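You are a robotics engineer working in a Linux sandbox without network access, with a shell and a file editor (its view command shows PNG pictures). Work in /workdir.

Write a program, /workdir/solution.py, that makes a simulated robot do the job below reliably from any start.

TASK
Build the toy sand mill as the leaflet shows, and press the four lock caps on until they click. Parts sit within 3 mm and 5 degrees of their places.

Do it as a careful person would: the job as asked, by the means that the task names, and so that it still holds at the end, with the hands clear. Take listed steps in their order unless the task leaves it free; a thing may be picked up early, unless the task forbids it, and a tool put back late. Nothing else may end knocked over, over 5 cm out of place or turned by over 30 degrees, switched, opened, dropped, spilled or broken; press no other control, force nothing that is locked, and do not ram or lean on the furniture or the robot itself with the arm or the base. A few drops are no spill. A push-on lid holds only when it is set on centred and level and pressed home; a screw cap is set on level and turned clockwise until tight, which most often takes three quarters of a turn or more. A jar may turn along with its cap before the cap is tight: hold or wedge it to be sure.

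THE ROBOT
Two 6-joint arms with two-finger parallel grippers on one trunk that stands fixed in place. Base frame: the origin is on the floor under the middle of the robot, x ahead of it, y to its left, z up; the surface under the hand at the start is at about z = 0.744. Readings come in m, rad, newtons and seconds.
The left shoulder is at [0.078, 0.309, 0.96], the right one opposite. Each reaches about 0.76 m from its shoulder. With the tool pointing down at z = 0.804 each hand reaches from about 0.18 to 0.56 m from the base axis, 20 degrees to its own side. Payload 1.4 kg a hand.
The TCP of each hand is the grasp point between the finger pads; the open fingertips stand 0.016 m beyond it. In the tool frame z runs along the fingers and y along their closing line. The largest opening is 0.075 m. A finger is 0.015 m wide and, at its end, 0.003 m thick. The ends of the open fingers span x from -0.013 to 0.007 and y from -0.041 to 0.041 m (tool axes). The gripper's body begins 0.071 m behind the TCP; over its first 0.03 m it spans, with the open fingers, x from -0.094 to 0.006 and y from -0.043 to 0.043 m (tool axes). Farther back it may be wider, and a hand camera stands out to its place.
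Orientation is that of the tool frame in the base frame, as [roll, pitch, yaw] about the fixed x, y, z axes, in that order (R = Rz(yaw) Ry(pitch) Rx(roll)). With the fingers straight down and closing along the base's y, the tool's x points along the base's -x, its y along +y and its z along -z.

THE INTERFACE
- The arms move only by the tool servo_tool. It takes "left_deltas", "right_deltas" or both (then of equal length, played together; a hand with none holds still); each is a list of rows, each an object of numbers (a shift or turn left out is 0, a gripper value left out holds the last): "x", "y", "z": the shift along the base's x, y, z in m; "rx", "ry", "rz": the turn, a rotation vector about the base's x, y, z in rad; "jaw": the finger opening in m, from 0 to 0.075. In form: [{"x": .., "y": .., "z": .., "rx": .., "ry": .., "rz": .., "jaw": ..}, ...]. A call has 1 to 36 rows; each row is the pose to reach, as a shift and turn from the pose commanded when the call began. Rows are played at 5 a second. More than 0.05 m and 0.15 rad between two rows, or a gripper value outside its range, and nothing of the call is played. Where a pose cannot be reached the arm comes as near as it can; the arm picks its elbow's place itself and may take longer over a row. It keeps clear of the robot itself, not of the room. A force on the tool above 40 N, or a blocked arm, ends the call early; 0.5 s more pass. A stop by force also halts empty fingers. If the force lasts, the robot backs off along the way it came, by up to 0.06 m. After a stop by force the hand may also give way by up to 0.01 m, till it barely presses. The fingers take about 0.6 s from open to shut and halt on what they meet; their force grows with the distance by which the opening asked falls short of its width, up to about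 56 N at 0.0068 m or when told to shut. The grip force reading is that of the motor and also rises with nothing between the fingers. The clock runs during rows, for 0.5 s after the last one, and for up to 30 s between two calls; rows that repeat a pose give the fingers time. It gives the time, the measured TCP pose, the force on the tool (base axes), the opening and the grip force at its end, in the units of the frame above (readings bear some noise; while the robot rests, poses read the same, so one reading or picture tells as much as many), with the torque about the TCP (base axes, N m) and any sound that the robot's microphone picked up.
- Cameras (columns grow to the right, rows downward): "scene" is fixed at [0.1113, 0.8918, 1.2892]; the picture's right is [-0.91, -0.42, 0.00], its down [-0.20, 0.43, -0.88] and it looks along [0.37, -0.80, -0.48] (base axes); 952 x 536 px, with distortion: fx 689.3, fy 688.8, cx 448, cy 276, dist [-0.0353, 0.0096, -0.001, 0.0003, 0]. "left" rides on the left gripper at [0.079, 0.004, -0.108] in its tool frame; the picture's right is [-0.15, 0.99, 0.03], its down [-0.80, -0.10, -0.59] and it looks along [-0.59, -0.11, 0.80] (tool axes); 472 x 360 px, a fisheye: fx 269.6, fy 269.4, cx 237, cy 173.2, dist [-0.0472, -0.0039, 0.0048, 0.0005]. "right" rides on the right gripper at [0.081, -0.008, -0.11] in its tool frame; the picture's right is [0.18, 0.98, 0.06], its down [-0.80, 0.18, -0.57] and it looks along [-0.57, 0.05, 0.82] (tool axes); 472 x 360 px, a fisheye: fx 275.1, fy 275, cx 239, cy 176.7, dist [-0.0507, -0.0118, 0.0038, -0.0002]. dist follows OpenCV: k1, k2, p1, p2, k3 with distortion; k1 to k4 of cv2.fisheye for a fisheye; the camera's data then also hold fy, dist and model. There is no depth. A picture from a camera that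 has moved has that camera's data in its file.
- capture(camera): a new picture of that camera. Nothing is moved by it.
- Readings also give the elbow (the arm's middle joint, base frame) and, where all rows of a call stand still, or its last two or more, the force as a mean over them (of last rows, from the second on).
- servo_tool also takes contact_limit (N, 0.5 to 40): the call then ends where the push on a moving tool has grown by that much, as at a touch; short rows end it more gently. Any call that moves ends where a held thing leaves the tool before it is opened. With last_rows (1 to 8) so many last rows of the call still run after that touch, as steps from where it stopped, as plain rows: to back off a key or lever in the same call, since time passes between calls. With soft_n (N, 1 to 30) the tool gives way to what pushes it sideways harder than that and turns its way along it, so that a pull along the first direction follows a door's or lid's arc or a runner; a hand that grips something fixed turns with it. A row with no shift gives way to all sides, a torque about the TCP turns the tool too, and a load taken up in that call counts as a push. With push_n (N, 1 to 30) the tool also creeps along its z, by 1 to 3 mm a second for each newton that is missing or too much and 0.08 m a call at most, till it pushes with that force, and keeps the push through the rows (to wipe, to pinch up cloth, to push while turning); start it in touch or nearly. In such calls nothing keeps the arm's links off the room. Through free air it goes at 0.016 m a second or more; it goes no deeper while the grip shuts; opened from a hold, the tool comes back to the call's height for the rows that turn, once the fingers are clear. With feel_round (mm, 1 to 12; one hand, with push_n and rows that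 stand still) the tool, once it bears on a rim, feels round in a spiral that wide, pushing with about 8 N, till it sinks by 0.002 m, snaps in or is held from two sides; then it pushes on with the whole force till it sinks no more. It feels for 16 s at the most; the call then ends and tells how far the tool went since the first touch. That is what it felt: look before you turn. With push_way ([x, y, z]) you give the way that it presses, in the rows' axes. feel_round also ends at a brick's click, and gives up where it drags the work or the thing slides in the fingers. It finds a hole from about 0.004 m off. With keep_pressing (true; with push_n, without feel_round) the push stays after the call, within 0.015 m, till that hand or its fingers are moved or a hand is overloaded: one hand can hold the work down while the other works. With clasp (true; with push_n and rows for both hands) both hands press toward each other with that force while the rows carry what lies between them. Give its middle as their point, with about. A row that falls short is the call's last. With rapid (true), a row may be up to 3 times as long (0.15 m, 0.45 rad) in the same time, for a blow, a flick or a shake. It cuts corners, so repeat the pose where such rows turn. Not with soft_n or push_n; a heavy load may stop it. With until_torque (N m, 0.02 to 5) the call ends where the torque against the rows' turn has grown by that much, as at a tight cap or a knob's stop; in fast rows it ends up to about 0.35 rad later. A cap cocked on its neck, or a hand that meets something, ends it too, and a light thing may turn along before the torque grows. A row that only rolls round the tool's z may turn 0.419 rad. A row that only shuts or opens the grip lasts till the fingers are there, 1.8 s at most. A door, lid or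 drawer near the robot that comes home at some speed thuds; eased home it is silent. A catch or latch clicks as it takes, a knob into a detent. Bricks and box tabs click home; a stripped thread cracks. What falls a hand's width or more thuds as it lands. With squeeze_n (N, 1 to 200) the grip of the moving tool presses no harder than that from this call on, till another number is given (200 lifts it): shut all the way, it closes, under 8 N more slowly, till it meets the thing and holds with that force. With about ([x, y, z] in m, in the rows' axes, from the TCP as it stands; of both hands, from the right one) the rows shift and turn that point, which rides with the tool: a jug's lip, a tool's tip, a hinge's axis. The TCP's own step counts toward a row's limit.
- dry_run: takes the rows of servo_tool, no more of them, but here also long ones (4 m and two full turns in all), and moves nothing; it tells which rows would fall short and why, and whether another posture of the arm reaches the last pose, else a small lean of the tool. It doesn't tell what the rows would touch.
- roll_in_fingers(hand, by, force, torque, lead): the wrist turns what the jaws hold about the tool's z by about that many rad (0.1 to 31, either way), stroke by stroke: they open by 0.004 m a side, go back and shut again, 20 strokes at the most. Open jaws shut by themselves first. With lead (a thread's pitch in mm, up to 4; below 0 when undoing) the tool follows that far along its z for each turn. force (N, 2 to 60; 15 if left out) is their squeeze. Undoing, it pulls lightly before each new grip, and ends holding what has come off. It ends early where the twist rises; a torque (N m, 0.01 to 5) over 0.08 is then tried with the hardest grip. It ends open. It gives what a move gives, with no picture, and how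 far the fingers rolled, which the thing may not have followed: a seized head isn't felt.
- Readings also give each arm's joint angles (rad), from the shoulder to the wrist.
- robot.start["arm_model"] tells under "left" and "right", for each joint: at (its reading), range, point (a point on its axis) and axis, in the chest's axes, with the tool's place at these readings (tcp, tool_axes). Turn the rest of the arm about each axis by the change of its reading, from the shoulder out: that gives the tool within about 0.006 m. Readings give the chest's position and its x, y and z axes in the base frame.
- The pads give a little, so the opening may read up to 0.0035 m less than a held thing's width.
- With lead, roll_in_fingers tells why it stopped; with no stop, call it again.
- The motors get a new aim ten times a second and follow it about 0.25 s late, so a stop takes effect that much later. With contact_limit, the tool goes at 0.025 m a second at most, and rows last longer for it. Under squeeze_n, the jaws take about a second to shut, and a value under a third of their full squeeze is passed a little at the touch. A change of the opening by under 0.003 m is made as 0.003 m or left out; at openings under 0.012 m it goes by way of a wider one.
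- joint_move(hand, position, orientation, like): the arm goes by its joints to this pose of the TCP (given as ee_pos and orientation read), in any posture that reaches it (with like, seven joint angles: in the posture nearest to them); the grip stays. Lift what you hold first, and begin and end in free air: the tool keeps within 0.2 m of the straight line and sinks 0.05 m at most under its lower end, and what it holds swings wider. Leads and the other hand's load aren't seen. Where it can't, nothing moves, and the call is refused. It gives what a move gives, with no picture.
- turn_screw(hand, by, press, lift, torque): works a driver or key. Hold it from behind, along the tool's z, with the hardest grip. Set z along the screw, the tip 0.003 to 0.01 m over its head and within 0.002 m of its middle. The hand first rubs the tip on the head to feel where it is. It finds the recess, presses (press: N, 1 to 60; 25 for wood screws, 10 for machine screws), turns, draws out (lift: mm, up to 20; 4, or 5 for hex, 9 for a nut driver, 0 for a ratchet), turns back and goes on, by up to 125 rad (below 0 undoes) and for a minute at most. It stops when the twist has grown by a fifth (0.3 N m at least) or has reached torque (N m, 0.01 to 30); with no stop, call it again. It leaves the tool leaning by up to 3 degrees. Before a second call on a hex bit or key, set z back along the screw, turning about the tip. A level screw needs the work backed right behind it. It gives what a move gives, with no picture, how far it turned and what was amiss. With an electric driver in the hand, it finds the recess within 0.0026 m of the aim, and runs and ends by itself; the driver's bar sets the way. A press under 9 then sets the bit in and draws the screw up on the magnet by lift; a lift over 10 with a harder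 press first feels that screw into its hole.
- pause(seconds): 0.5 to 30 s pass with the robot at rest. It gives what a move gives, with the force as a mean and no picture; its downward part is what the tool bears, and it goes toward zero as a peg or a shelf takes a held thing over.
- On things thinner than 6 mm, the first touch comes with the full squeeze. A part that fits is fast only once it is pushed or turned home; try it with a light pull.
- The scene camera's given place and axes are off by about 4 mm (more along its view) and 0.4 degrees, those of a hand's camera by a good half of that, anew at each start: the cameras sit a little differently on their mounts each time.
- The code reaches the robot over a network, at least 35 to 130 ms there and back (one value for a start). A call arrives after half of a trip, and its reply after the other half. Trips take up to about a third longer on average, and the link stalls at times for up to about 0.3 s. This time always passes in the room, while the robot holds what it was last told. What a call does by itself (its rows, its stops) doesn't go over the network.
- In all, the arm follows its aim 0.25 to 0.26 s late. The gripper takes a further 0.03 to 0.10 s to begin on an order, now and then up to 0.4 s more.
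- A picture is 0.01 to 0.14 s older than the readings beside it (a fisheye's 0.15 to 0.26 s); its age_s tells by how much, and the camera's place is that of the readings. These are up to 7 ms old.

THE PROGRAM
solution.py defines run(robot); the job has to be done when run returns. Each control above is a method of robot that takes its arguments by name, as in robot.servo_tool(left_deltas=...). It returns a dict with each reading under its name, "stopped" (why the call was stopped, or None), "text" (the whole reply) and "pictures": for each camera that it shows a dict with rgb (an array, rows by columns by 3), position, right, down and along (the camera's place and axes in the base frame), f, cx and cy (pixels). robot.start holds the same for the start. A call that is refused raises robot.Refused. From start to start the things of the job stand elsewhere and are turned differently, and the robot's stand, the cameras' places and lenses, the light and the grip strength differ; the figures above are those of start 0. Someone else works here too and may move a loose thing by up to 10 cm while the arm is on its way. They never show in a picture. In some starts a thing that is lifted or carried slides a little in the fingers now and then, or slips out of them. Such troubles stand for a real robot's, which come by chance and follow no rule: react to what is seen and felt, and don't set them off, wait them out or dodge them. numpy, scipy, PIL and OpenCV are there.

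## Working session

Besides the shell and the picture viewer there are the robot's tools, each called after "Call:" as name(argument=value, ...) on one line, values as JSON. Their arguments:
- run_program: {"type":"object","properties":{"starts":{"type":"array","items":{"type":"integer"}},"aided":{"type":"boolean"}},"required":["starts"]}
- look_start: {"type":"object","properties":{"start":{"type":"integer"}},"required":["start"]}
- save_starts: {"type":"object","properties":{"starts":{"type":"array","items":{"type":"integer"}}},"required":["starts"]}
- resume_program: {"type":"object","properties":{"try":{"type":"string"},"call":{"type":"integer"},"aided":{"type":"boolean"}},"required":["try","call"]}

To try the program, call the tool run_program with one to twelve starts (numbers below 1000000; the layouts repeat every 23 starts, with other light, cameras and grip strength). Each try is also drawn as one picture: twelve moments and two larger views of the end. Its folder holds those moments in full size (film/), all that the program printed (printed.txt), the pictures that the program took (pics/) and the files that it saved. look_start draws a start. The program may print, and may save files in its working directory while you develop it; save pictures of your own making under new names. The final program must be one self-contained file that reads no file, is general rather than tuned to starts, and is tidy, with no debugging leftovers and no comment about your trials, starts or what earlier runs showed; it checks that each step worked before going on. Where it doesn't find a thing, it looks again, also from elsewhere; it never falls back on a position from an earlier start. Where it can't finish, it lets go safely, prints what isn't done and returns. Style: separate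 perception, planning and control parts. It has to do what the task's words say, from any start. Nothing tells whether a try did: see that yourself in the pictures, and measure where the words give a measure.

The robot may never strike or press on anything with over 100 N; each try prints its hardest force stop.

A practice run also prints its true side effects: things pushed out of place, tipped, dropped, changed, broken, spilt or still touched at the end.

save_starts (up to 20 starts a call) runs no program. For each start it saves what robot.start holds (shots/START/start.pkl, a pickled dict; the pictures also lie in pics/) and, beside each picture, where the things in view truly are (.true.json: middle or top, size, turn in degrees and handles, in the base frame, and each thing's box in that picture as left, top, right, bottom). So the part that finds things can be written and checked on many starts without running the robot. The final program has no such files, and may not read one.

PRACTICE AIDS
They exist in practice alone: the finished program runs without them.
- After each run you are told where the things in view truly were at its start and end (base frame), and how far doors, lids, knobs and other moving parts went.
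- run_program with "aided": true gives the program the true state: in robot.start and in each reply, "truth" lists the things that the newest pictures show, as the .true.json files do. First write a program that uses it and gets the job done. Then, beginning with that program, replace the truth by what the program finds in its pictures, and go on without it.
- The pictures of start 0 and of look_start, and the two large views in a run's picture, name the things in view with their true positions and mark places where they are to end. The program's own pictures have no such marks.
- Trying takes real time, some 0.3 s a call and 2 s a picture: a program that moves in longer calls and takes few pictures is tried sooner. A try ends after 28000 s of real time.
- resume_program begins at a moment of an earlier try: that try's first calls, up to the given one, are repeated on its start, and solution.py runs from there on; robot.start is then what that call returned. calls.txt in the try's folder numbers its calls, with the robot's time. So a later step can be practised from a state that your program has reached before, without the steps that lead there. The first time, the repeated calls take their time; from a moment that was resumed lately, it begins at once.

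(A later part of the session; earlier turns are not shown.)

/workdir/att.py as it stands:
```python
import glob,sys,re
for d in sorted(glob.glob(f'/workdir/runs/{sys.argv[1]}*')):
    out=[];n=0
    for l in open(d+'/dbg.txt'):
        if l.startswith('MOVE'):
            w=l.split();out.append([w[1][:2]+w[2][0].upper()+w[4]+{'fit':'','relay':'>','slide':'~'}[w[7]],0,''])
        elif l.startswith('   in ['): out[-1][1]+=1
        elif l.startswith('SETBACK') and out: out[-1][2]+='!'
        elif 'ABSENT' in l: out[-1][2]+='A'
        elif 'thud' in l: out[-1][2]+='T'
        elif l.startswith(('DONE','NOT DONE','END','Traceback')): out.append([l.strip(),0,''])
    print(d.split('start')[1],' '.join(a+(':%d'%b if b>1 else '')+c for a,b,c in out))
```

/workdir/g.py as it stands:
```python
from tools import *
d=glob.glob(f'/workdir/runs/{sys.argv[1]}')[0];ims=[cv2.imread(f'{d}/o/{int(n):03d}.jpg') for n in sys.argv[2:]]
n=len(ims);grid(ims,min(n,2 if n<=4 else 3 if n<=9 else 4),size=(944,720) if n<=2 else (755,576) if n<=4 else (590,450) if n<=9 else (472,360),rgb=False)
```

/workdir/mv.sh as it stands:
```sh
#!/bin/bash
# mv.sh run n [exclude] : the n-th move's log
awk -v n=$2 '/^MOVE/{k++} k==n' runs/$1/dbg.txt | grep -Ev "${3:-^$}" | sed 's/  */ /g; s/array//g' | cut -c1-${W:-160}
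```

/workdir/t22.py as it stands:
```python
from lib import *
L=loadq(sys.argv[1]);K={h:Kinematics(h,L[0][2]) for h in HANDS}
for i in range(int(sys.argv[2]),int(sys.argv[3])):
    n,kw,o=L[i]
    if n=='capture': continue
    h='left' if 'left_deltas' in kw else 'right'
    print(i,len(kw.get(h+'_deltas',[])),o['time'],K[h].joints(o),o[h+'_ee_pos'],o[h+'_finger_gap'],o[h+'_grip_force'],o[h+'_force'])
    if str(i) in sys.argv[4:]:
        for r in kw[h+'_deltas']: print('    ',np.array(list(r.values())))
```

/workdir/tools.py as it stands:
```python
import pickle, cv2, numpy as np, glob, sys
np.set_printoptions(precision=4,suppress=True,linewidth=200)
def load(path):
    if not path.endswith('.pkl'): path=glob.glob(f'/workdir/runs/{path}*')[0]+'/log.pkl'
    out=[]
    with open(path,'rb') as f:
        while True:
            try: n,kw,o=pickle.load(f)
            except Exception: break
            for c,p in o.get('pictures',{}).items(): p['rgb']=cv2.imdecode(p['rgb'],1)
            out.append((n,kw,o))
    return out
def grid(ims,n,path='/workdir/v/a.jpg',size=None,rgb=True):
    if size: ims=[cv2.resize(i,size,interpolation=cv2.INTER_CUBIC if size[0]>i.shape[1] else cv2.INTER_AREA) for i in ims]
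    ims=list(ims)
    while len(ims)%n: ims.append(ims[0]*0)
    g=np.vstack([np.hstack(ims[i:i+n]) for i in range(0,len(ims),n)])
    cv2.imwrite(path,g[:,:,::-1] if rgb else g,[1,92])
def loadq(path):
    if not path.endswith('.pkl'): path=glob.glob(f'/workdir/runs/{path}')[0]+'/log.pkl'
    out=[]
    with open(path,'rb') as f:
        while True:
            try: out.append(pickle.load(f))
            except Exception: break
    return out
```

Call:
run_program(starts=[34,57,28,80,51,54,62,86], aided=true)

```text
start 34: the program ran to its end; ended at 795 s after 488 calls; force stops 0; side effects: none; picture: runs/015_start34/film.png
truly, at the start (base frame, m): mill base middle [0.573, -0.35, 0.747], turned 10.0 degrees; short side frame middle [0.703, -0.172, 0.769], turned 57.0 degrees; short side frame middle [0.816, -0.24, 0.769], turned -115.0 degrees; big paddle wheel middle [0.743, -0.038, 0.769], turned -169.0 degrees; tall side frame middle [0.482, -0.071, 0.784], turned -1.0 degrees; tall side frame middle [0.657, -0.144, 0.784], turned 53.0 degrees; small paddle wheel middle [0.407, -0.724, 0.76], turned 29.0 degrees; top deck middle [0.465, -0.519, 0.745], turned 108.0 degrees; sand hopper middle [0.35, -0.355, 0.762], turned -115.0 degrees; hopper sieve middle [0.297, -0.49, 0.746], turned -14.0 degrees; lock cap middle [0.469, -0.174, 0.743], turned 92.0 degrees; lock cap middle [0.374, -0.633, 0.743], turned 107.0 degrees; lock cap middle [0.326, -0.201, 0.743], turned 1.0 degrees; lock cap middle [0.416, -0.303, 0.743], turned -138.0 degrees
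truly, at the end (base frame, m): mill base middle [0.572, -0.35, 0.747], turned 10.0 degrees; short side frame middle [0.566, -0.316, 0.781], turned 10.0 degrees; short side frame middle [0.577, -0.384, 0.781], turned -171.0 degrees; big paddle wheel middle [0.572, -0.35, 0.787], turned -171.0 degrees; tall side frame middle [0.565, -0.316, 0.851], turned 10.0 degrees; tall side frame middle [0.577, -0.384, 0.851], turned 9.0 degrees; small paddle wheel middle [0.57, -0.349, 0.854], turned 9.0 degrees; top deck middle [0.571, -0.349, 0.895], turned -170.0 degrees; sand hopper middle [0.571, -0.349, 0.919], turned -170.0 degrees; hopper sieve middle [0.571, -0.349, 0.95], turned 91.0 degrees; lock cap middle [0.604, -0.309, 0.899], turned 85.0 degrees; lock cap middle [0.615, -0.378, 0.899], turned 138.0 degrees; lock cap middle [0.527, -0.322, 0.899], turned 36.0 degrees; lock cap middle [0.539, -0.39, 0.899], turned -133.0 degrees
Setback: the fingers missed the small paddle wheel
Setback: the small paddle wheel isn't where it was
The sand mill is built, and all four caps clicked.

start 57: the program ran to its end; ended at 769 s after 451 calls; force stops 0; side effects: none; picture: runs/015_start57/film.png
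truly, at the start (base frame, m): mill base middle [0.573, -0.35, 0.747], turned 10.0 degrees; short side frame middle [0.704, -0.172, 0.769], turned 57.0 degrees; short side frame middle [0.816, -0.24, 0.769], turned -115.0 degrees; big paddle wheel middle [0.743, -0.038, 0.769], turned -169.0 degrees; tall side frame middle [0.482, -0.071, 0.784], turned -1.0 degrees; tall side frame middle [0.657, -0.143, 0.784], turned 53.0 degrees; small paddle wheel middle [0.407, -0.723, 0.76], turned 30.0 degrees; top deck middle [0.465, -0.519, 0.745], turned 108.0 degrees; sand hopper middle [0.35, -0.355, 0.762], turned -115.0 degrees; hopper sieve middle [0.297, -0.49, 0.746], turned -14.0 degrees; lock cap middle [0.469, -0.173, 0.743], turned 92.0 degrees; lock cap middle [0.374, -0.633, 0.743], turned 107.0 degrees; lock cap middle [0.326, -0.201, 0.743], turned 1.0 degrees; lock cap middle [0.417, -0.303, 0.743], turned -138.0 degrees
truly, at the end (base frame, m): mill base middle [0.573, -0.35, 0.747], turned 10.0 degrees; short side frame middle [0.567, -0.315, 0.781], turned 10.0 degrees; short side frame middle [0.579, -0.384, 0.781], turned -170.0 degrees; big paddle wheel middle [0.574, -0.35, 0.787], turned -170.0 degrees; tall side frame middle [0.579, -0.384, 0.851], turned 10.0 degrees; tall side frame middle [0.567, -0.316, 0.851], turned 10.0 degrees; small paddle wheel middle [0.573, -0.35, 0.854], turned 10.0 degrees; top deck middle [0.573, -0.35, 0.895], turned -170.0 degrees; sand hopper middle [0.573, -0.35, 0.919], turned -166.0 degrees; hopper sieve middle [0.572, -0.35, 0.95], turned -54.0 degrees; lock cap middle [0.605, -0.309, 0.899], turned 83.0 degrees; lock cap middle [0.617, -0.377, 0.899], turned 157.0 degrees; lock cap middle [0.529,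 -0.322, 0.899], turned 46.0 degrees
The sand mill is built, and all four caps clicked.

start 28: the program ran to its end; ended at 874 s after 500 calls; force stops 0; side effects: none; picture: runs/015_start28/film.png
truly, at the start (base frame, m): mill base middle [0.541, 0.117, 0.744], turned 89.0 degrees; short side frame middle [0.661, 0.148, 0.767], turned -107.0 degrees; short side frame middle [0.432, 0.454, 0.767], turned -158.0 degrees; big paddle wheel middle [0.341, -0.261, 0.766], turned -145.0 degrees; tall side frame middle [0.549, 0.328, 0.781], turned -113.0 degrees; tall side frame middle [0.593, 0.322, 0.781], turned -103.0 degrees; small paddle wheel middle [0.453, -0.292, 0.757], turned 50.0 degrees; top deck middle [0.343, 0.009, 0.742], turned -2.0 degrees; sand hopper middle [0.347, 0.349, 0.759], turned 25.0 degrees; hopper sieve middle [0.49, -0.137, 0.743], turned 171.0 degrees; lock cap middle [0.354, -0.183, 0.739], turned -3.0 degrees; lock cap middle [0.669, -0.158, 0.739], turned 148.0 degrees; lock cap middle [0.377, -0.098, 0.739], turned 43.0 degrees; lock cap middle [0.605, -0.166, 0.739], turned 77.0 degrees
truly, at the end (base frame, m): mill base middle [0.511, 0.127, 0.744], turned 109.0 degrees; short side frame middle [0.545, 0.138, 0.778], turned -71.0 degrees; short side frame middle [0.477, 0.116, 0.778], turned 109.0 degrees; big paddle wheel middle [0.511, 0.126, 0.785], turned 108.0 degrees; tall side frame middle [0.477, 0.116, 0.85], turned -71.0 degrees; tall side frame middle [0.544, 0.138, 0.85], turned -71.0 degrees; small paddle wheel middle [0.51, 0.127, 0.853], turned -71.0 degrees; top deck middle [0.51, 0.127, 0.896], turned 109.0 degrees; sand hopper middle [0.511, 0.127, 0.92], turned 40.0 degrees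; hopper sieve middle [0.51, 0.128, 0.952], turned -179.0 degrees; lock cap middle [0.532, 0.175, 0.9], turned 76.0 degrees; lock cap middle [0.49, 0.078, 0.9], turned 163.0 degrees; lock cap middle [0.464, 0.153, 0.9], turned -15.0 degrees; lock cap middle [0.557, 0.101, 0.9], turned 109.0 degrees
Setback: the small paddle wheel has shifted in the fingers
Setback: stopped in row 8 (left hand): the held thing left the tool; the commanded pose is now the measured one
Setback: stopped in row 7 (left hand): the held thing left the tool; the commanded pose is now the measured one
The sand mill is built, and all four caps clicked.

start 80: the program ran to its end; ended at 807 s after 466 calls; force stops 0; side effects: none; picture: runs/015_start80/film.png
truly, at the start (base frame, m): mill base middle [0.573, -0.35, 0.747], turned 10.0 degrees; short side frame middle [0.704, -0.172, 0.769], turned 57.0 degrees; short side frame middle [0.816, -0.24, 0.769], turned -115.0 degrees; big paddle wheel middle [0.743, -0.038, 0.769], turned -169.0 degrees; tall side frame middle [0.482, -0.071, 0.784], turned -1.0 degrees; tall side frame middle [0.657, -0.143, 0.784], turned 53.0 degrees; small paddle wheel middle [0.407, -0.723, 0.76], turned 30.0 degrees; top deck middle [0.465, -0.519, 0.745], turned 108.0 degrees; sand hopper middle [0.35, -0.355, 0.762], turned -115.0 degrees; hopper sieve middle [0.297, -0.49, 0.746], turned -14.0 degrees; lock cap middle [0.469, -0.173, 0.743], turned 92.0 degrees; lock cap middle [0.374, -0.633, 0.743], turned 107.0 degrees; lock cap middle [0.326, -0.201, 0.743], turned 1.0 degrees; lock cap middle [0.417, -0.303, 0.743], turned -138.0 degrees
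truly, at the end (base frame, m): mill base middle [0.572, -0.349, 0.747], turned 10.0 degrees; short side frame middle [0.566, -0.315, 0.781], turned 10.0 degrees; short side frame middle [0.578, -0.383, 0.781], turned -170.0 degrees; big paddle wheel middle [0.573, -0.349, 0.787], turned -170.0 degrees; tall side frame middle [0.566, -0.315, 0.851], turned 10.0 degrees; tall side frame middle [0.578, -0.384, 0.851], turned 10.0 degrees; small paddle wheel middle [0.572, -0.349, 0.854], turned 10.0 degrees; top deck middle [0.572, -0.349, 0.895], turned -170.0 degrees; sand hopper middle [0.572, -0.348, 0.919], turned -45.0 degrees; hopper sieve middle [0.572, -0.349, 0.95], turned -69.0 degrees; lock cap middle [0.616, -0.377, 0.899], turned 80.0 degrees; lock cap middle [0.604, -0.308, 0.899], turned 170.0 degrees; lock cap middle [0.528, -0.322, 0.899], turned -116.0 degrees; lock cap middle [0.54, -0.39, 0.899], turned -131.0 degrees
Setback: the fingers missed the small paddle wheel
The sand mill is built, and all four caps clicked.

start 51: the program ran to its end; ended at 879 s after 542 calls; force stops 0; side effects: none; picture: runs/015_start51/film.png
truly, at the start (base frame, m): mill base middle [0.541, 0.117, 0.744], turned 89.0 degrees; short side frame middle [0.661, 0.148, 0.767], turned -107.0 degrees; short side frame middle [0.432, 0.454, 0.767], turned -158.0 degrees; big paddle wheel middle [0.341, -0.261, 0.766], turned -145.0 degrees; tall side frame middle [0.549, 0.328, 0.781], turned -113.0 degrees; tall side frame middle [0.593, 0.322, 0.781], turned -103.0 degrees; small paddle wheel middle [0.453, -0.292, 0.757], turned 50.0 degrees; top deck middle [0.343, 0.009, 0.742], turned -2.0 degrees; sand hopper middle [0.347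, 0.349, 0.759], turned 25.0 degrees; hopper sieve middle [0.49, -0.137, 0.743], turned 171.0 degrees; lock cap middle [0.354, -0.183, 0.739], turned -3.0 degrees; lock cap middle [0.669, -0.158, 0.739], turned 148.0 degrees; lock cap middle [0.377, -0.098, 0.739], turned 43.0 degrees; lock cap middle [0.605, -0.166, 0.739], turned 77.0 degrees
truly, at the end (base frame, m): mill base middle [0.545, 0.114, 0.744], turned 89.0 degrees; short side frame middle [0.58, 0.113, 0.778], turned -91.0 degrees; short side frame middle [0.509, 0.115, 0.778], turned 89.0 degrees; big paddle wheel middle [0.544, 0.114, 0.785], turned 89.0 degrees; tall side frame middle [0.509, 0.114, 0.85], turned -92.0 degrees; tall side frame middle [0.58, 0.113, 0.85], turned -91.0 degrees; small paddle wheel middle [0.544, 0.113, 0.853], turned -91.0 degrees; top deck middle [0.544, 0.114, 0.896], turned 88.0 degrees; sand hopper middle [0.544, 0.113, 0.92], turned -64.0 degrees; hopper sieve middle [0.543, 0.113, 0.952], turned -162.0 degrees; lock cap middle [0.581, 0.152, 0.9], turned 52.0 degrees; lock cap middle [0.508, 0.075, 0.9], turned 178.0 degrees; lock cap middle [0.51, 0.154, 0.9], turned 75.0 degrees; lock cap middle [0.579, 0.073, 0.9], turned 99.0 degrees
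Setback: the small paddle wheel doesn't get to its seat
The sand mill is built, and all four caps clicked.

start 54: the program ran to its end; ended at 991 s after 534 calls; force stops 0; side effects: none; picture: runs/015_start54/film.png
truly, at the start (base frame, m): mill base middle [0.428, 0.09, 0.754], turned -2.0 degrees; short side frame middle [0.636, 0.181, 0.777], turned 100.0 degrees; short side frame middle [0.375, 0.262, 0.777], turned -66.0 degrees; big paddle wheel middle [0.745, -0.225, 0.776], turned 143.0 degrees; tall side frame middle [0.455, 0.246, 0.791], turned -86.0 degrees; tall side frame middle [0.317, 0.291, 0.791], turned 83.0 degrees; small paddle wheel middle [0.649, 0.004, 0.767], turned 94.0 degrees; top deck middle [0.542, -0.085, 0.752], turned 4.0 degrees; sand hopper middle [0.541, 0.401, 0.769], turned 125.0 degrees; hopper sieve middle [0.697, -0.37, 0.753], turned 78.0 degrees; lock cap middle [0.456, -0.331, 0.75], turned 24.0 degrees; lock cap middle [0.409, -0.231, 0.75], turned -149.0 degrees; lock cap middle [0.398, -0.055, 0.75], turned -36.0 degrees; lock cap middle [0.4, -0.288, 0.75], turned -147.0 degrees
truly, at the end (base frame, m): mill base middle [0.428, 0.09, 0.754], turned -3.0 degrees; short side frame middle [0.429, 0.125, 0.788], turned 177.0 degrees; short side frame middle [0.426, 0.055, 0.788], turned -3.0 degrees; big paddle wheel middle [0.428, 0.091, 0.795], turned 177.0 degrees; tall side frame middle [0.426, 0.055, 0.86], turned -3.0 degrees; tall side frame middle [0.429, 0.125, 0.86], turned -2.0 degrees; small paddle wheel middle [0.428, 0.092, 0.862], turned 177.0 degrees; top deck middle [0.427, 0.091, 0.904], turned -3.0 degrees; sand hopper middle [0.427, 0.091, 0.928], turned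 90.0 degrees; hopper sieve middle [0.427, 0.091, 0.96], turned 107.0 degrees; lock cap middle [0.468, 0.124, 0.908], turned 77.0 degrees; lock cap middle [0.39, 0.127, 0.908], turned -88.0 degrees; lock cap middle [0.465, 0.053, 0.908], turned -5.0 degrees; lock cap middle [0.387, 0.057, 0.908], turned -99.0 degrees
Setback: the big paddle wheel isn't where it was
Setback: stopped in row 9 (left hand): the held thing left the tool; the commanded pose is now the measured one
The sand mill is built, and all four caps clicked.

start 62: the program ran to its end; ended at 1214 s after 665 calls; force stops 0; side effects: none; picture: runs/015_start62/film.png
truly, at the start (base frame, m): mill base middle [0.59, -0.016, 0.743], turned -114.0 degrees; short side frame middle [0.439, 0.279, 0.764], turned 5.0 degrees; short side frame middle [0.473, 0.179, 0.764], turned 105.0 degrees; big paddle wheel middle [0.421, -0.126, 0.764], turned 122.0 degrees; tall side frame middle [0.558, 0.363, 0.778], turned 5.0 degrees; tall side frame middle [0.536, 0.202, 0.778], turned -75.0 degrees; small paddle wheel middle [0.443, 0.387, 0.755], turned 113.0 degrees; top deck middle [0.786, -0.198, 0.741], turned 108.0 degrees; sand hopper middle [0.627, -0.297, 0.757], turned 162.0 degrees; hopper sieve middle [0.381, -0.312, 0.742], turned 173.0 degrees; lock cap middle [0.47, -0.193, 0.739], turned -55.0 degrees; lock cap middle [0.622, -0.181, 0.739], turned 30.0 degrees; lock cap middle [0.447, -0.265, 0.739], turned 43.0 degrees; lock cap middle [0.563, -0.337, 0.739], turned -135.0 degrees
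truly, at the end (base frame, m): mill base middle [0.563, -0.028, 0.743], turned -131.0 degrees; short side frame middle [0.589, -0.051, 0.775], turned 49.0 degrees; short side frame middle [0.538, -0.006, 0.775], turned 49.0 degrees; big paddle wheel middle [0.564, -0.029, 0.782], turned -131.0 degrees; tall side frame middle [0.589, -0.051, 0.844], turned -131.0 degrees; tall side frame middle [0.538, -0.007, 0.844], turned -131.0 degrees; small paddle wheel middle [0.563, -0.029, 0.846], turned -131.0 degrees; top deck middle [0.563, -0.029, 0.887], turned 49.0 degrees; sand hopper middle [0.563, -0.029, 0.909], turned -167.0 degrees; hopper sieve middle [0.563, -0.029, 0.94], turned 143.0 degrees; lock cap middle [0.564, -0.079, 0.89], turned -37.0 degrees; lock cap middle [0.613, -0.023, 0.89], turned 42.0 degrees; lock cap middle [0.563, 0.021, 0.89], turned 92.0 degrees; lock cap middle [0.513, -0.035, 0.89], turned -98.0 degrees
Setback: the top deck has moved
Setback: the top deck has moved
Setback: the sand hopper doesn't seem to sit right
Setback: the sand hopper doesn't seem to sit right
The sand mill is built, and all four caps clicked.

start 86: the program ran to its end; ended at 885 s after 501 calls; force stops 0; side effects: none; picture: runs/015_start86/film.png
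truly, at the start (base frame, m): mill base middle [0.476, 0.057, 0.761], turned -162.0 degrees; short side frame middle [0.65, 0.143, 0.782], turned -3.0 degrees; short side frame middle [0.632, 0.206, 0.782], turned 12.0 degrees; big paddle wheel middle [0.476, -0.134, 0.782], turned 117.0 degrees; tall side frame middle [0.441, 0.264, 0.796], turned -118.0 degrees; tall side frame middle [0.623, 0.317, 0.796], turned -48.0 degrees; small paddle wheel middle [0.544, 0.447, 0.773], turned -26.0 degrees; top deck middle [0.666, 0.009, 0.759], turned -43.0 degrees; sand hopper middle [0.649, -0.235, 0.775], turned 5.0 degrees; hopper sieve middle [0.4, -0.371, 0.76], turned -68.0 degrees; lock cap middle [0.371, -0.245, 0.756], turned 31.0 degrees; lock cap middle [0.456, -0.229, 0.756], turned 177.0 degrees; lock cap middle [0.529, -0.391, 0.756], turned 65.0 degrees; lock cap middle [0.759, -0.116, 0.756], turned 163.0 degrees
truly, at the end (base frame, m): mill base middle [0.475, 0.057, 0.761], turned -162.0 degrees; short side frame middle [0.486, 0.025, 0.793], turned 18.0 degrees; short side frame middle [0.465, 0.089, 0.793], turned 18.0 degrees; big paddle wheel middle [0.476, 0.058, 0.8], turned -162.0 degrees; tall side frame middle [0.464, 0.089, 0.862], turned -162.0 degrees; tall side frame middle [0.485, 0.025, 0.862], turned -162.0 degrees; small paddle wheel middle [0.475, 0.058, 0.865], turned 18.0 degrees; top deck middle [0.475, 0.057, 0.905], turned 18.0 degrees; sand hopper middle [0.475, 0.058, 0.928], turned 37.0 degrees; hopper sieve middle [0.476, 0.057, 0.959], turned -59.0 degrees; lock cap middle [0.5, 0.101, 0.909], turned 63.0 degrees; lock cap middle [0.45, 0.013, 0.909], turned -164.0 degrees; lock cap middle [0.521, 0.037, 0.909],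 turned 94.0 degrees; lock cap middle [0.429, 0.077, 0.909], turned 171.0 degrees
Setback: the sand hopper doesn't seem to sit right
The sand mill is built, and all four caps clicked.
```

```bash
cd /workdir; python3 att.py 015
```

```text
28 baL20~ shL20 shL38 biR20> biL20 taL20 taL30 smR20> smL20! smL20! smL20 deL20 caL20! caL20 caL30 caR50:3 caR38 hoL20 siL38 DONE [] [] END wall 967 cpu 84
34 taR38> shR38 shR72> shR30 biR60> biR20 taR20 taR20 smR30>! smR45>! smR45> smR20 deR30 caR30 caR30 caR20 caR20 hoR30 siR30 DONE [] [] END wall 887 cpu 57
51 shL20 shL38 biR20> biL30 taL20 taL30 smR20> smL30! smL30> smL30:3 deL30 caL20 caL30 caR50 caR38 hoL30 siL38 DONE [] [] END wall 990 cpu 61
54 shL20 shL30> shL20 biR50> biL10! biL10 taL20 taL20 smR45> smL20 deR30 caL20 caR38:3 caR30 caR20 hoL20T! hoL45> hoL20 siR45 DONE [] [] END wall 1001 cpu 66
57 taR38> shR45> shR30 shR72> shR30 biR64> biR20 taR20 taR20 smR45> smR20 deR30 caR30 caR38 caR20 caR20 hoR30 siR30 DONE [] [] END wall 913 cpu 51
62 baR30~ deR0~ shL30 shL20> shR38 biR30 taL30 taL20> taR30 smL20> smR30> smR30 deR55> deR38! deL38! deL45 caR30:2 caR30 caR45 caR38 hoR38! hoR39! hoL45 siR38 DONE [] [] END wall 1373 cpu 86
80 shR45> shR20 shR68> shR38> shR30 taR38> biR60> biR20 taR20 taR20 smR30>! smR45> smR20 deR30 caR30 caR38 caR20 caR20 hoR30 siR30 DONE [] [] END wall 843 cpu 56
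86 caR0~ shL30 shL38 biR20 taL20:2 taL30 smL20 deR50 caL38 caR20 caR38:3 caR50 hoR38! hoL31 siR38 DONE [] [] END wall 1054 cpu 61
```

View /workdir/runs/015_start28/film.png

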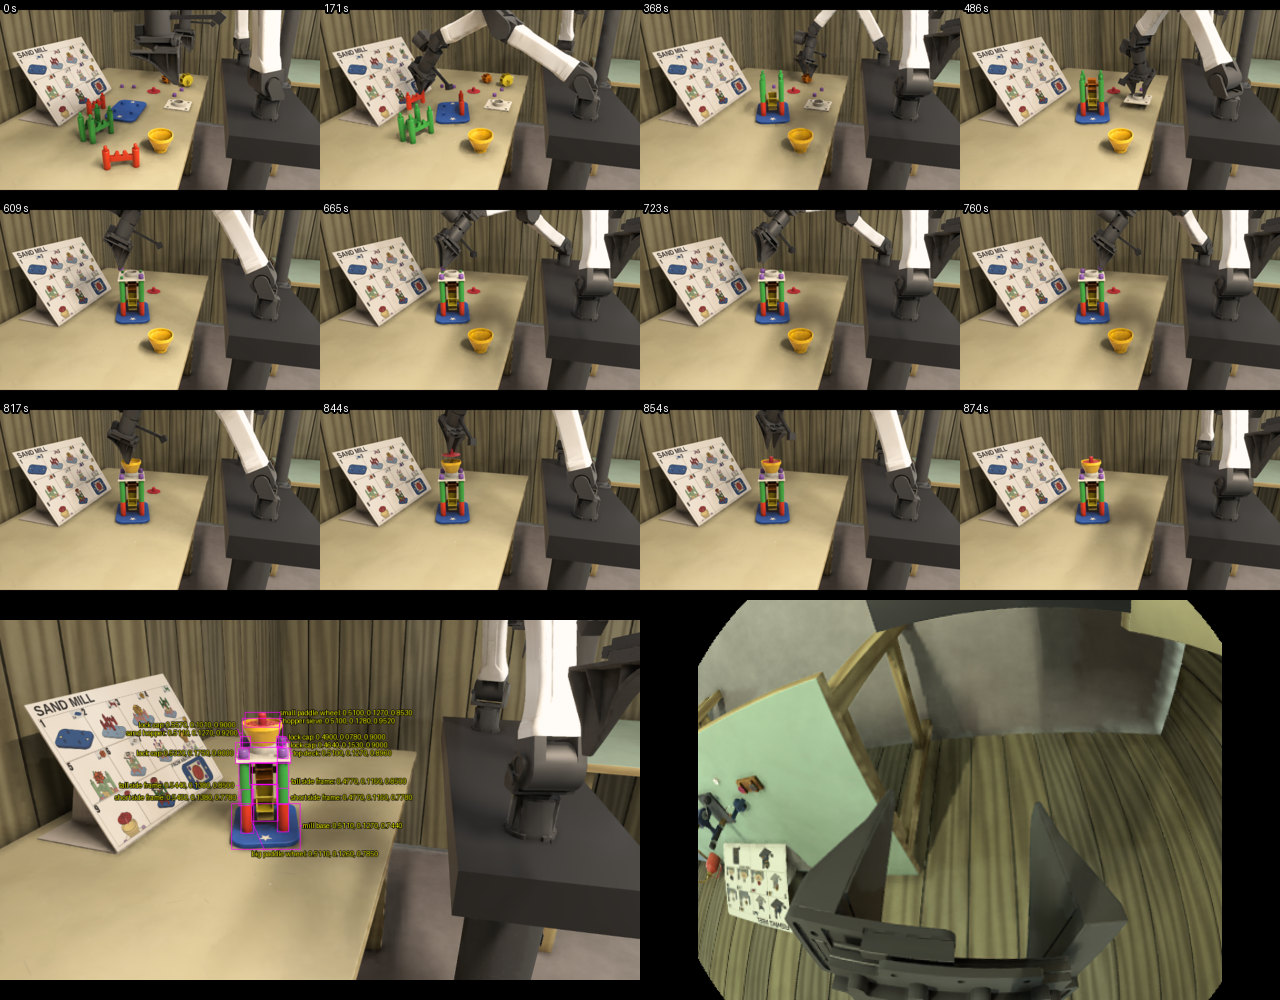

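```bash
cd /workdir; ./mv.sh 015_start34 9; ./mv.sh 015_start34 10;  ./mv.sh 015_start34 11; ./mv.sh 015_start80 11;./mv.sh 015_start80 12;
```

```text
MOVE small right tilt 30 width 8 relay cost 6.5 [ 412.3 -722.9 762.7] -> [ 560. -140. 763.1] call 212 wall 379 cpu 29
 pic 81 right small 123/0.99
 pic 82 right small 182/0.94
 seen [-0.3 0.4 -1.2 -3. 2.5 0.7]
 settle [ 0.4 0.8 -1.2 -2.2 1.6 2.8]
 settle [ 0.9 0.5 -1. -6. 3.7 11.2]
 settle [ 0.3 -0.1 -1. -10. 6.7 1.6]
 gap 19.1 of 7.8
SETBACK the fingers missed the small paddle wheel
 pic 83 right small 79/1.00
 pic 84 scene small 33/0.93
 pic 85 right small 86/0.95
 pic 86 scene small 33/0.92
 examined small [ 412.4 -722.6 762.8] True [ 411.7 -724. 762.3] 1.0
MOVE small right tilt 45 width 8 relay cost 7.3 [ 411.7 -724. 762.3] -> [ 560. -140. 763.] call 229 wall 398 cpu 32
 regain small
 pic 87 right small 110/0.00
SETBACK the small paddle wheel isn't where it was
 pic 88 right small 81/0.98
 pic 89 scene small 12/0.82
 pic 90 right small 66/0.85
 pic 91 scene small 11/1.00
 examined small [ 411.7 -724. 762.3] True [ 501.3 -693. 762.3] 1.0
 pic 92 right small 75/1.00
 pic 93 scene small 12/0.83
 pic 94 right small 96/0.84
 pic 95 scene small 11/1.00
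 examined small [ 501.3 -693. 762.3] True [ 501.2 -692.9 762.7] 1.0
MOVE small right tilt 45 width 8 relay cost 7.4 [ 501.2 -692.9 762.7] -> [ 560. -140. 763.] call 244 wall 424 cpu 37
 pic 96 right small 105/0.92
 pic 97 right small 65/0.91
 seen [ 2.4 0.2 -0.1 -5.9 -2.5 -1.2]
 settle [ 0.4 -0.2 -1.1 -10. 6.6 -8.3]
 gap 6.2 of 7.8
 pic 98 right small 77/0.96
 pic 99 scene small 18/0.97
 in hand [ -1.1 0.7 0.6 -1.9 0.8 -17.4] gap 6.2
 pic 100 right small 95/0.93
MOVE small right tilt 30 width 8 relay cost 6.6 [ 405.2 -717.1 764.7] -> [ 560. -140. 765.4] call 223 wall 408 cpu 34
 pic 97 right small 106/0.94
 pic 98 right small 209/0.86
 seen [ 0.3 -0.4 -2.6 7.3 -6.3 9.9]
 settle [ 0.2 0.3 -1.2 11.8 -1.7 11. ]
 settle [ 0.9 -0.1 -1.1 8.3 -2.3 13.7]
 settle [-0.2 -0.6 -1.3 6.2 0.9 5.4]
 settle [ 0.3 -0.4 -1.2 8.2 -2.2 1. ]
 gap 19.4 of 7.8
SETBACK the fingers missed the small paddle wheel
 pic 99 right small 87/0.98
 pic 100 scene small 38/0.81
 pic 101 right small 96/0.96
 pic 102 scene small 38/0.85
 examined small [ 405.1 -717.9 764.4] True [ 404.7 -719.2 764. ] 1.0
MOVE small right tilt 45 width 8 relay cost 7.5 [ 404.7 -719.2 764. ] -> [ 560. -140. 764.9] call 241 wall 430 cpu 37
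 pic 103 right small 123/0.93
 pic 104 right small 74/0.86
 seen [ 2.5 -1.1 1.1 -8.4 -4.1 5.8]
 settle [ 0. -0.7 -0.4 -7. 6.5 -4.8]
 gap 6.7 of 7.8
 pic 105 right small 93/0.97
 pic 106 scene small 26/0.92
 in hand [-1.1 0.1 -0.1 -2.5 -8.5 4.6] gap 6.7
 pic 107 right small 114/0.98
```

```bash
cd /workdir; ./mv.sh 015_start51 8; ./mv.sh 015_start51 9; ./mv.sh 015_start51 10 settle
```

```text
MOVE small left tilt 30 width 33 fit cost 5.5 [349.6 158.3 760.1] -> [548.1 116.3 855.2] call 196 wall 382 cpu 30
 pic 80 left small 170/0.97
 pic 81 left small 166/0.94
 seen [-1.5 0.7 -1.7 -6. 10.9 1.8]
 settle [ 1. 3. -0.3 15. -11.4 13.1]
 settle [ -0.3 -0.5 -0.5 11.6 -14.3 10.7]
 gap 32.9 of 33.1
 pic 82 left small 168/0.96
 pic 83 scene small 60/0.95
 in hand [ -0.8 0.3 0.3 -13.9 10. -3.5] gap 32.9
 pic 84 left small 164/0.95 base 28/0.91 tall 153/0.97 tall 86/0.98
 pic 85 scene small 61/0.92 base 67/0.99 tall 98/0.98 tall 71/0.99
 settle [-4.6 0.4 -4.3 18.6 22.7 0.8]
 settle [ 4.4 -1.8 7.4 7.7 -20.3 -1. ]
 settle [ -7.2 1.7 -10. 23.7 38. 1. ]
 settle [-1.6 -0.4 -1.9 15.4 9.2 -1. ]
 pic 86 left small 151/0.95 base 28/0.90 tall 125/0.94 tall 126/0.98
 pic 87 scene small 39/0.87 base 67/0.99 tall 96/0.99 tall 62/1.00
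 seen [-3.6 -1.7 -2.3 15.7 8.9 -4.5]
 settle [-2.9 0.1 -2.8 27.2 5.6 -3.7]
 settle [ 5.1 -1.2 6.3 19.3 -29. -3.5]
 settle [ -6.6 2.5 -12.3 35. 34.7 5.9]
 settle [ 3.9 -1.2 7. 15.7 -24.8 -1.9]
 pic 88 left small 134/0.90 base 30/0.97 tall 120/0.89 tall 124/0.98
 pic 89 scene small 40/0.93 base 67/0.99 tall 99/0.99 tall 63/0.98
 seen [ 3.1 -1.8 6.3 16. -25. -3. ]
 settle [-3.8 0.6 -5.2 28. 12.6 -2.7]
 settle [-0.2 -0.8 -0.8 23.1 -5.1 -2.9]
 settle [ 1.8 -0.9 1.3 20.4 -13.3 -4. ]
 settle [-4.1 0.7 -6.8 27.8 19. 3.3]
 pic 90 left small 165/0.97 base 26/0.85 tall 134/0.91 tall 115/0.97
 pic 91 scene small 41/0.90 base 67/0.99 tall 97/0.99 tall 64/1.00
 seen [-6.2 0.6 -8. 27.8 21.5 1.8]
 settle [ 5.6 -1.1 6.3 21.3 -33.2 0.5]
 settle [-1.4 0.2 -2.7 26.5 2.2 0.5]
 settle [ -0.3 -0. 2.9 23.8 -10.6 -3.8]
 settle [-2.9 1.3 -2.6 28. 5.2 -2.8]
 pic 92 left small 151/0.95 base 29/0.86 tall 133/0.94 tall 127/0.97
 pic 93 scene small 38/0.97 base 67/0.99 tall 96/1.00 tall 62/1.00
 seen [-3.7 0.6 -1.3 26.5 1.3 -4.7]
 in [ -2. 0. -8.5 22.5 -16.8 -4.9] [-2.7 1.1 2.6]
 push 3 [ -2.3 -0.4 -7.8 22.8 -13.4 -5.5] [-2. 1.2 3.2]
 pic 94 left small 152/0.96 base 31/0.89 tall 134/0.91 tall 128/0.97
 pic 95 scene small 0/0.00 base 67/0.99 tall 97/0.99 tall 64/0.97
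 settle [-3.1 -1.5 -0.7 11.2 9.6 -3.1]
 settle [ 1.4 -2.1 5.1 8.2 -13.2 -3.1]
 settle [-0.8 -0.9 1.5 17.7 4.1 11.1]
 settle [-1.2 0.1 -0.1 24.7 5.9 9.3]
 pic 96 left small 148/0.93 base 34/0.89 tall 134/0.92 tall 127/0.92
 pic 97 scene small 38/0.95 base 67/0.99 tall 85/1.00 tall 62/1.00
 seen [-4.2 0.4 -1.4 26.5 8.7 14.4]
 settle [ 1.6 -1.8 4.8 19.1 -19.1 6.8]
 settle [-4. 0.7 -8.9 30.3 15.5 3.8]
 settle [ 0.3 0. 0.6 23.9 -12.2 3.7]
 pic 98 left small 144/0.92 base 28/0.88 tall 128/0.90 tall 132/0.95
 pic 99 scene small 43/0.88 base 67/0.99 tall 96/0.99 tall 63/0.98
 seen [ 1.1 -0.1 0.1 23.7 -13.9 -1.9]
 settle [-1.6 0.1 -3.2 27. 5.7 15.1]
 settle [ -1.4 0.4 4. 24. -10.7 0.1]
 settle [ 2.4 -0.5 7.5 18.4 -26.4 1.1]
 settle [ 2.2 -0.5 0.5 21.6 -12.6 11. ]
 pic 100 left small 141/0.97 base 29/0.94 tall 125/0.90 tall 131/0.99
 pic 101 scene small 44/0.88 base 67/0.99 tall 96/0.99 tall 62/1.00
 seen [ 1.6 -0.7 0.9 23. -15.2 7.1]
 settle [-3.9 0.7 -6.7 30. 13.7 5.9]
 settle [ 3.1 -1.3 1.9 22.2 -21.9 -0.1]
 settle [ 1.2 -0.6 1.3 23.4 -13.7 0.8]
 settle [-4.7 0.7 -7.9 30.9 18.3 1.7]
 pic 102 left small 162/0.96 base 30/0.93 tall 137/0.91 tall 126/0.99
 pic 103 scene small 40/0.88 base 67/0.99 tall 97/0.99 tall 65/0.98
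 seen [-5.3 1.1 -8.1 31.4 15.4 0.7]
SETBACK the small paddle wheel doesn't get to its seat
MOVE small left tilt 30 width 34 relay cost 8.9 [556. 117.9 917.7] -> [560. 340. 759.7] call 267 wall 517 cpu 35
 pic 104 left small 185/0.97
MOVE small left tilt 30 width 33 fit cost 6.3 [560.3 339.9 760.2] -> [547.3 116.8 855. ] call 273 wall 531 cpu 36
 pic 105 left small 172/0.95
 pic 106 left small 173/0.90
 seen [-2.7 -0.4 -3. 0.1 15. -5.5]
 gap 32.9 of 33.1
 pic 107 left small 151/0.96
 pic 108 scene small 58/0.96
 in hand [-0.7 -0. -0.1 8.4 -2.8 6.1] gap 32.9
 pic 109 left small 153/0.97 base 12/0.79 tall 120/0.95 tall 126/0.97
 pic 110 scene small 52/0.89 base 67/0.99 tall 96/0.98 tall 71/1.00
 pic 111 left small 122/0.96 base 22/0.86 tall 128/0.93 tall 130/0.95
 pic 112 scene small 39/0.90 base 67/0.99 tall 96/0.96 tall 61/0.98
 seen [-1.5 -0.9 0.5 5.8 3.2 -1.9]
 pic 113 left small 122/0.97 base 20/0.95 tall 128/0.94 tall 136/0.99
 pic 114 scene small 40/0.93 base 67/0.99 tall 96/0.99 tall 63/0.95
 seen [ -0.5 0.6 -0.1 10.5 -5.4 -12.5]
 in [-5.5 1.3 -9.4 12.2 10.5 3.4] [-6. 2.1 2.4]
 pic 115 left small 138/0.97 base 20/0.87 tall 140/0.91 tall 115/0.93
 pic 116 scene small 40/0.83 base 67/0.99 tall 97/0.99 tall 68/0.94
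 pic 117 left small 121/0.95 base 22/0.92 tall 129/0.90 tall 132/0.93
 pic 118 scene small 41/0.88 base 67/0.99 tall 96/0.99 tall 61/0.97
 seen [ 0. -0.6 2.1 12.5 -3.9 -5. ]
 in [-4. -0.3 -8.7 13. 5.9 0.7] [-7.2 2.5 2.2]
 pic 119 left small 143/0.98 base 17/0.82 tall 142/0.92 tall 110/0.98
 pic 120 scene small 41/0.76 base 67/0.99 tall 97/0.98 tall 68/0.96
 pic 121 left small 124/0.93 base 19/0.83 tall 125/0.93 tall 136/0.97
 pic 122 scene small 41/0.90 base 67/0.99 tall 96/0.98 tall 67/0.96
 seen [ 0.5 0.1 0.1 12.8 -2.7 7. ]
 in [-2.3 1.1 -5.6 12.5 -5.5 8. ] [-0.6 0.8 0.4]
 push 3 [ 0.6 0.1 -0.7 8.4 -17.1 7.2] [-2.3 0.6 -0.5]
 pic 123 left small 146/0.87 base 9/0.74 tall 129/0.89 tall 110/0.96
 pic 124 scene small 43/0.60 base 67/0.99 tall 100/1.00 tall 79/0.97
 RESULT [-0.7 2.5 1.1 68.5 -8.8 -6.4] [2.1 1.5 0.4]
 TRUTH [ -0. 1. 119.3] z [ 88. 150.5] yaw -1.0 tilt 15 base [0.545, 0.114, 0.744] 89.0
```

```bash
cd /workdir; python3 t22.py 015_start51 205 226 | cut -c1-200; python3 t22.py 015_start51 280 305 | cut -c1-200; python3 g.py 015_start34 81 82 83 85
```

```text
205 4 398.4 [-0.65    0.3694  2.2534  0.3548 -0.4905 -1.2429] [0.3352, 0.1429, 0.7837] 0.0536 0.0 [-1.0, -0.7, 0.3]
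206 5 400.0 [-0.6524  0.3692  2.2537  0.3545 -0.4925 -1.2431] [0.335, 0.1425, 0.7838] 0.0329 51.4 [1.0, -0.1, 0.1]
207 7 402.0 [-0.6502  0.2844  2.2164  0.483  -0.4897 -1.2398] [0.3336, 0.1438, 0.8132] 0.0329 51.0 [-0.3, -1.0, -2.0]
210 35 410.1 [-0.2937  1.1159  0.3346  1.4644  0.4212  1.345 ] [0.567, 0.1166, 0.9257] 0.0329 51.3 [-2.7, 0.4, 0.4]
213 7 412.5 [-0.2791  1.0068  0.6668  1.3213  0.4356  1.3662] [0.5511, 0.127, 0.894] 0.0329 51.2 [2.6, -0.6, -0.7]
214 5 414.1 [-0.2807  1.0044  0.6425  1.3161  0.4544  1.3668] [0.5559, 0.1215, 0.9027] 0.0329 51.4 [-4.6, 1.7, -1.8]
215 5 415.6 [-0.2815  1.0101  0.6818  1.3182  0.4556  1.3639] [0.547, 0.1234, 0.8889] 0.0329 51.2 [1.3, -0.1, -1.1]
216 6 417.4 [-0.2821  1.0012  0.6269  1.3195  0.4554  1.3655] [0.5579, 0.12, 0.9087] 0.0329 50.8 [-2.5, 1.5, -1.5]
217 7 419.4 [-0.2815  1.0069  0.6521  1.3222  0.4553  1.3647] [0.5523, 0.1219, 0.8986] 0.0329 50.7 [-2.4, 0.5, -1.2]
220 5 421.4 [-0.2802  1.008   0.6505  1.3231  0.4676  1.365 ] [0.5519, 0.1206, 0.8989] 0.0329 50.8 [-0.1, 0.3, 1.1]
221 5 422.9 [-0.2819  1.0103  0.6809  1.3267  0.4694  1.365 ] [0.5445, 0.1215, 0.8894] 0.0329 51.0 [0.4, -0.7, -0.4]
222 6 424.7 [-0.2823  1.0043  0.6146  1.3349  0.4683  1.3748] [0.5561, 0.1182, 0.9105] 0.0329 51.2 [-2.6, 1.4, -1.0]
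223 7 426.6 [-0.2823  1.0229  0.658   1.3351  0.4621  1.3653] [0.5466, 0.1219, 0.8889] 0.0329 51.4 [2.7, -1.2, 1.5]
280 7 501.8 [0.0733 0.6594 1.6857 0.2628 0.0152 0.1354] [0.5421, 0.3388, 0.8111] 0.0329 50.6 [-0.4, -0.4, -3.8]
283 33 509.4 [-0.2882  1.0042  0.586   1.3773  0.4652  1.3242] [0.5484, 0.1173, 0.9169] 0.0325 50.9 [6.6, -2.0, -0.3]
286 6 511.8 [-0.2615  0.9284  0.8185  1.2111  0.5032  1.3583] [0.5494, 0.1252, 0.8962] 0.0325 50.5 [6.6, -1.5, 1.0]
287 4 513.1 [-0.2626  0.9236  0.8222  1.2044  0.5063  1.3679] [0.5505, 0.1238, 0.8979] 0.0325 50.7 [-0.5, -0.6, -1.5]
288 4 514.5 [-0.262   0.9255  0.8239  1.2038  0.5144  1.3568] [0.5494, 0.123, 0.8968] 0.0325 51.1 [-2.0, -0.2, -0.7]
291 4 516.2 [-0.2619  0.9261  0.8222  1.2036  0.5204  1.3442] [0.5488, 0.122, 0.8972] 0.0325 50.9 [2.0, 0.0, -0.4]
292 4 517.6 [-0.2622  0.9261  0.8221  1.2048  0.5199  1.3562] [0.5491, 0.122, 0.8972] 0.0325 51.0 [1.7, -0.8, 0.2]
293 4 518.9 [-0.2638  0.9262  0.8207  1.2058  0.52    1.3476] [0.5485, 0.1212, 0.8975] 0.0325 50.8 [2.5, -1.3, 0.6]
294 4 520.3 [-0.2635  0.926   0.8219  1.205   0.5198  1.3446] [0.5484, 0.1214, 0.8973] 0.0325 50.7 [1.7, 0.3, -0.2]
297 8 522.8 [-0.2619  0.9437  0.8246  1.1802  0.5201  1.3663] [0.5535, 0.121, 0.8886] 0.0325 51.3 [-6.0, 2.1, 2.4]
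298 6 524.6 [-0.259   0.9633  0.7222  1.2732  0.5205  1.3709] [0.5532, 0.1226, 0.9049] 0.0325 50.9 [-5.9, 1.1, -2.3]
301 5 526.6 [-0.2649  0.9282  0.8185  1.2116  0.5081  1.364 ] [0.5487, 0.1227, 0.8965] 0.0325 50.9 [6.7, -0.1, 0.3]
302 4 528.0 [-0.2643  0.9281  0.8254  1.2071  0.5103  1.3637] [0.5482, 0.1228, 0.8948] 0.0325 51.1 [3.0, -0.8, -0.9]
303 4 529.3 [-0.2625  0.9266  0.8257  1.2064  0.5267  1.3663] [0.548, 0.121, 0.8962] 0.0325 51.0 [1.2, -0.3, -2.2]
```

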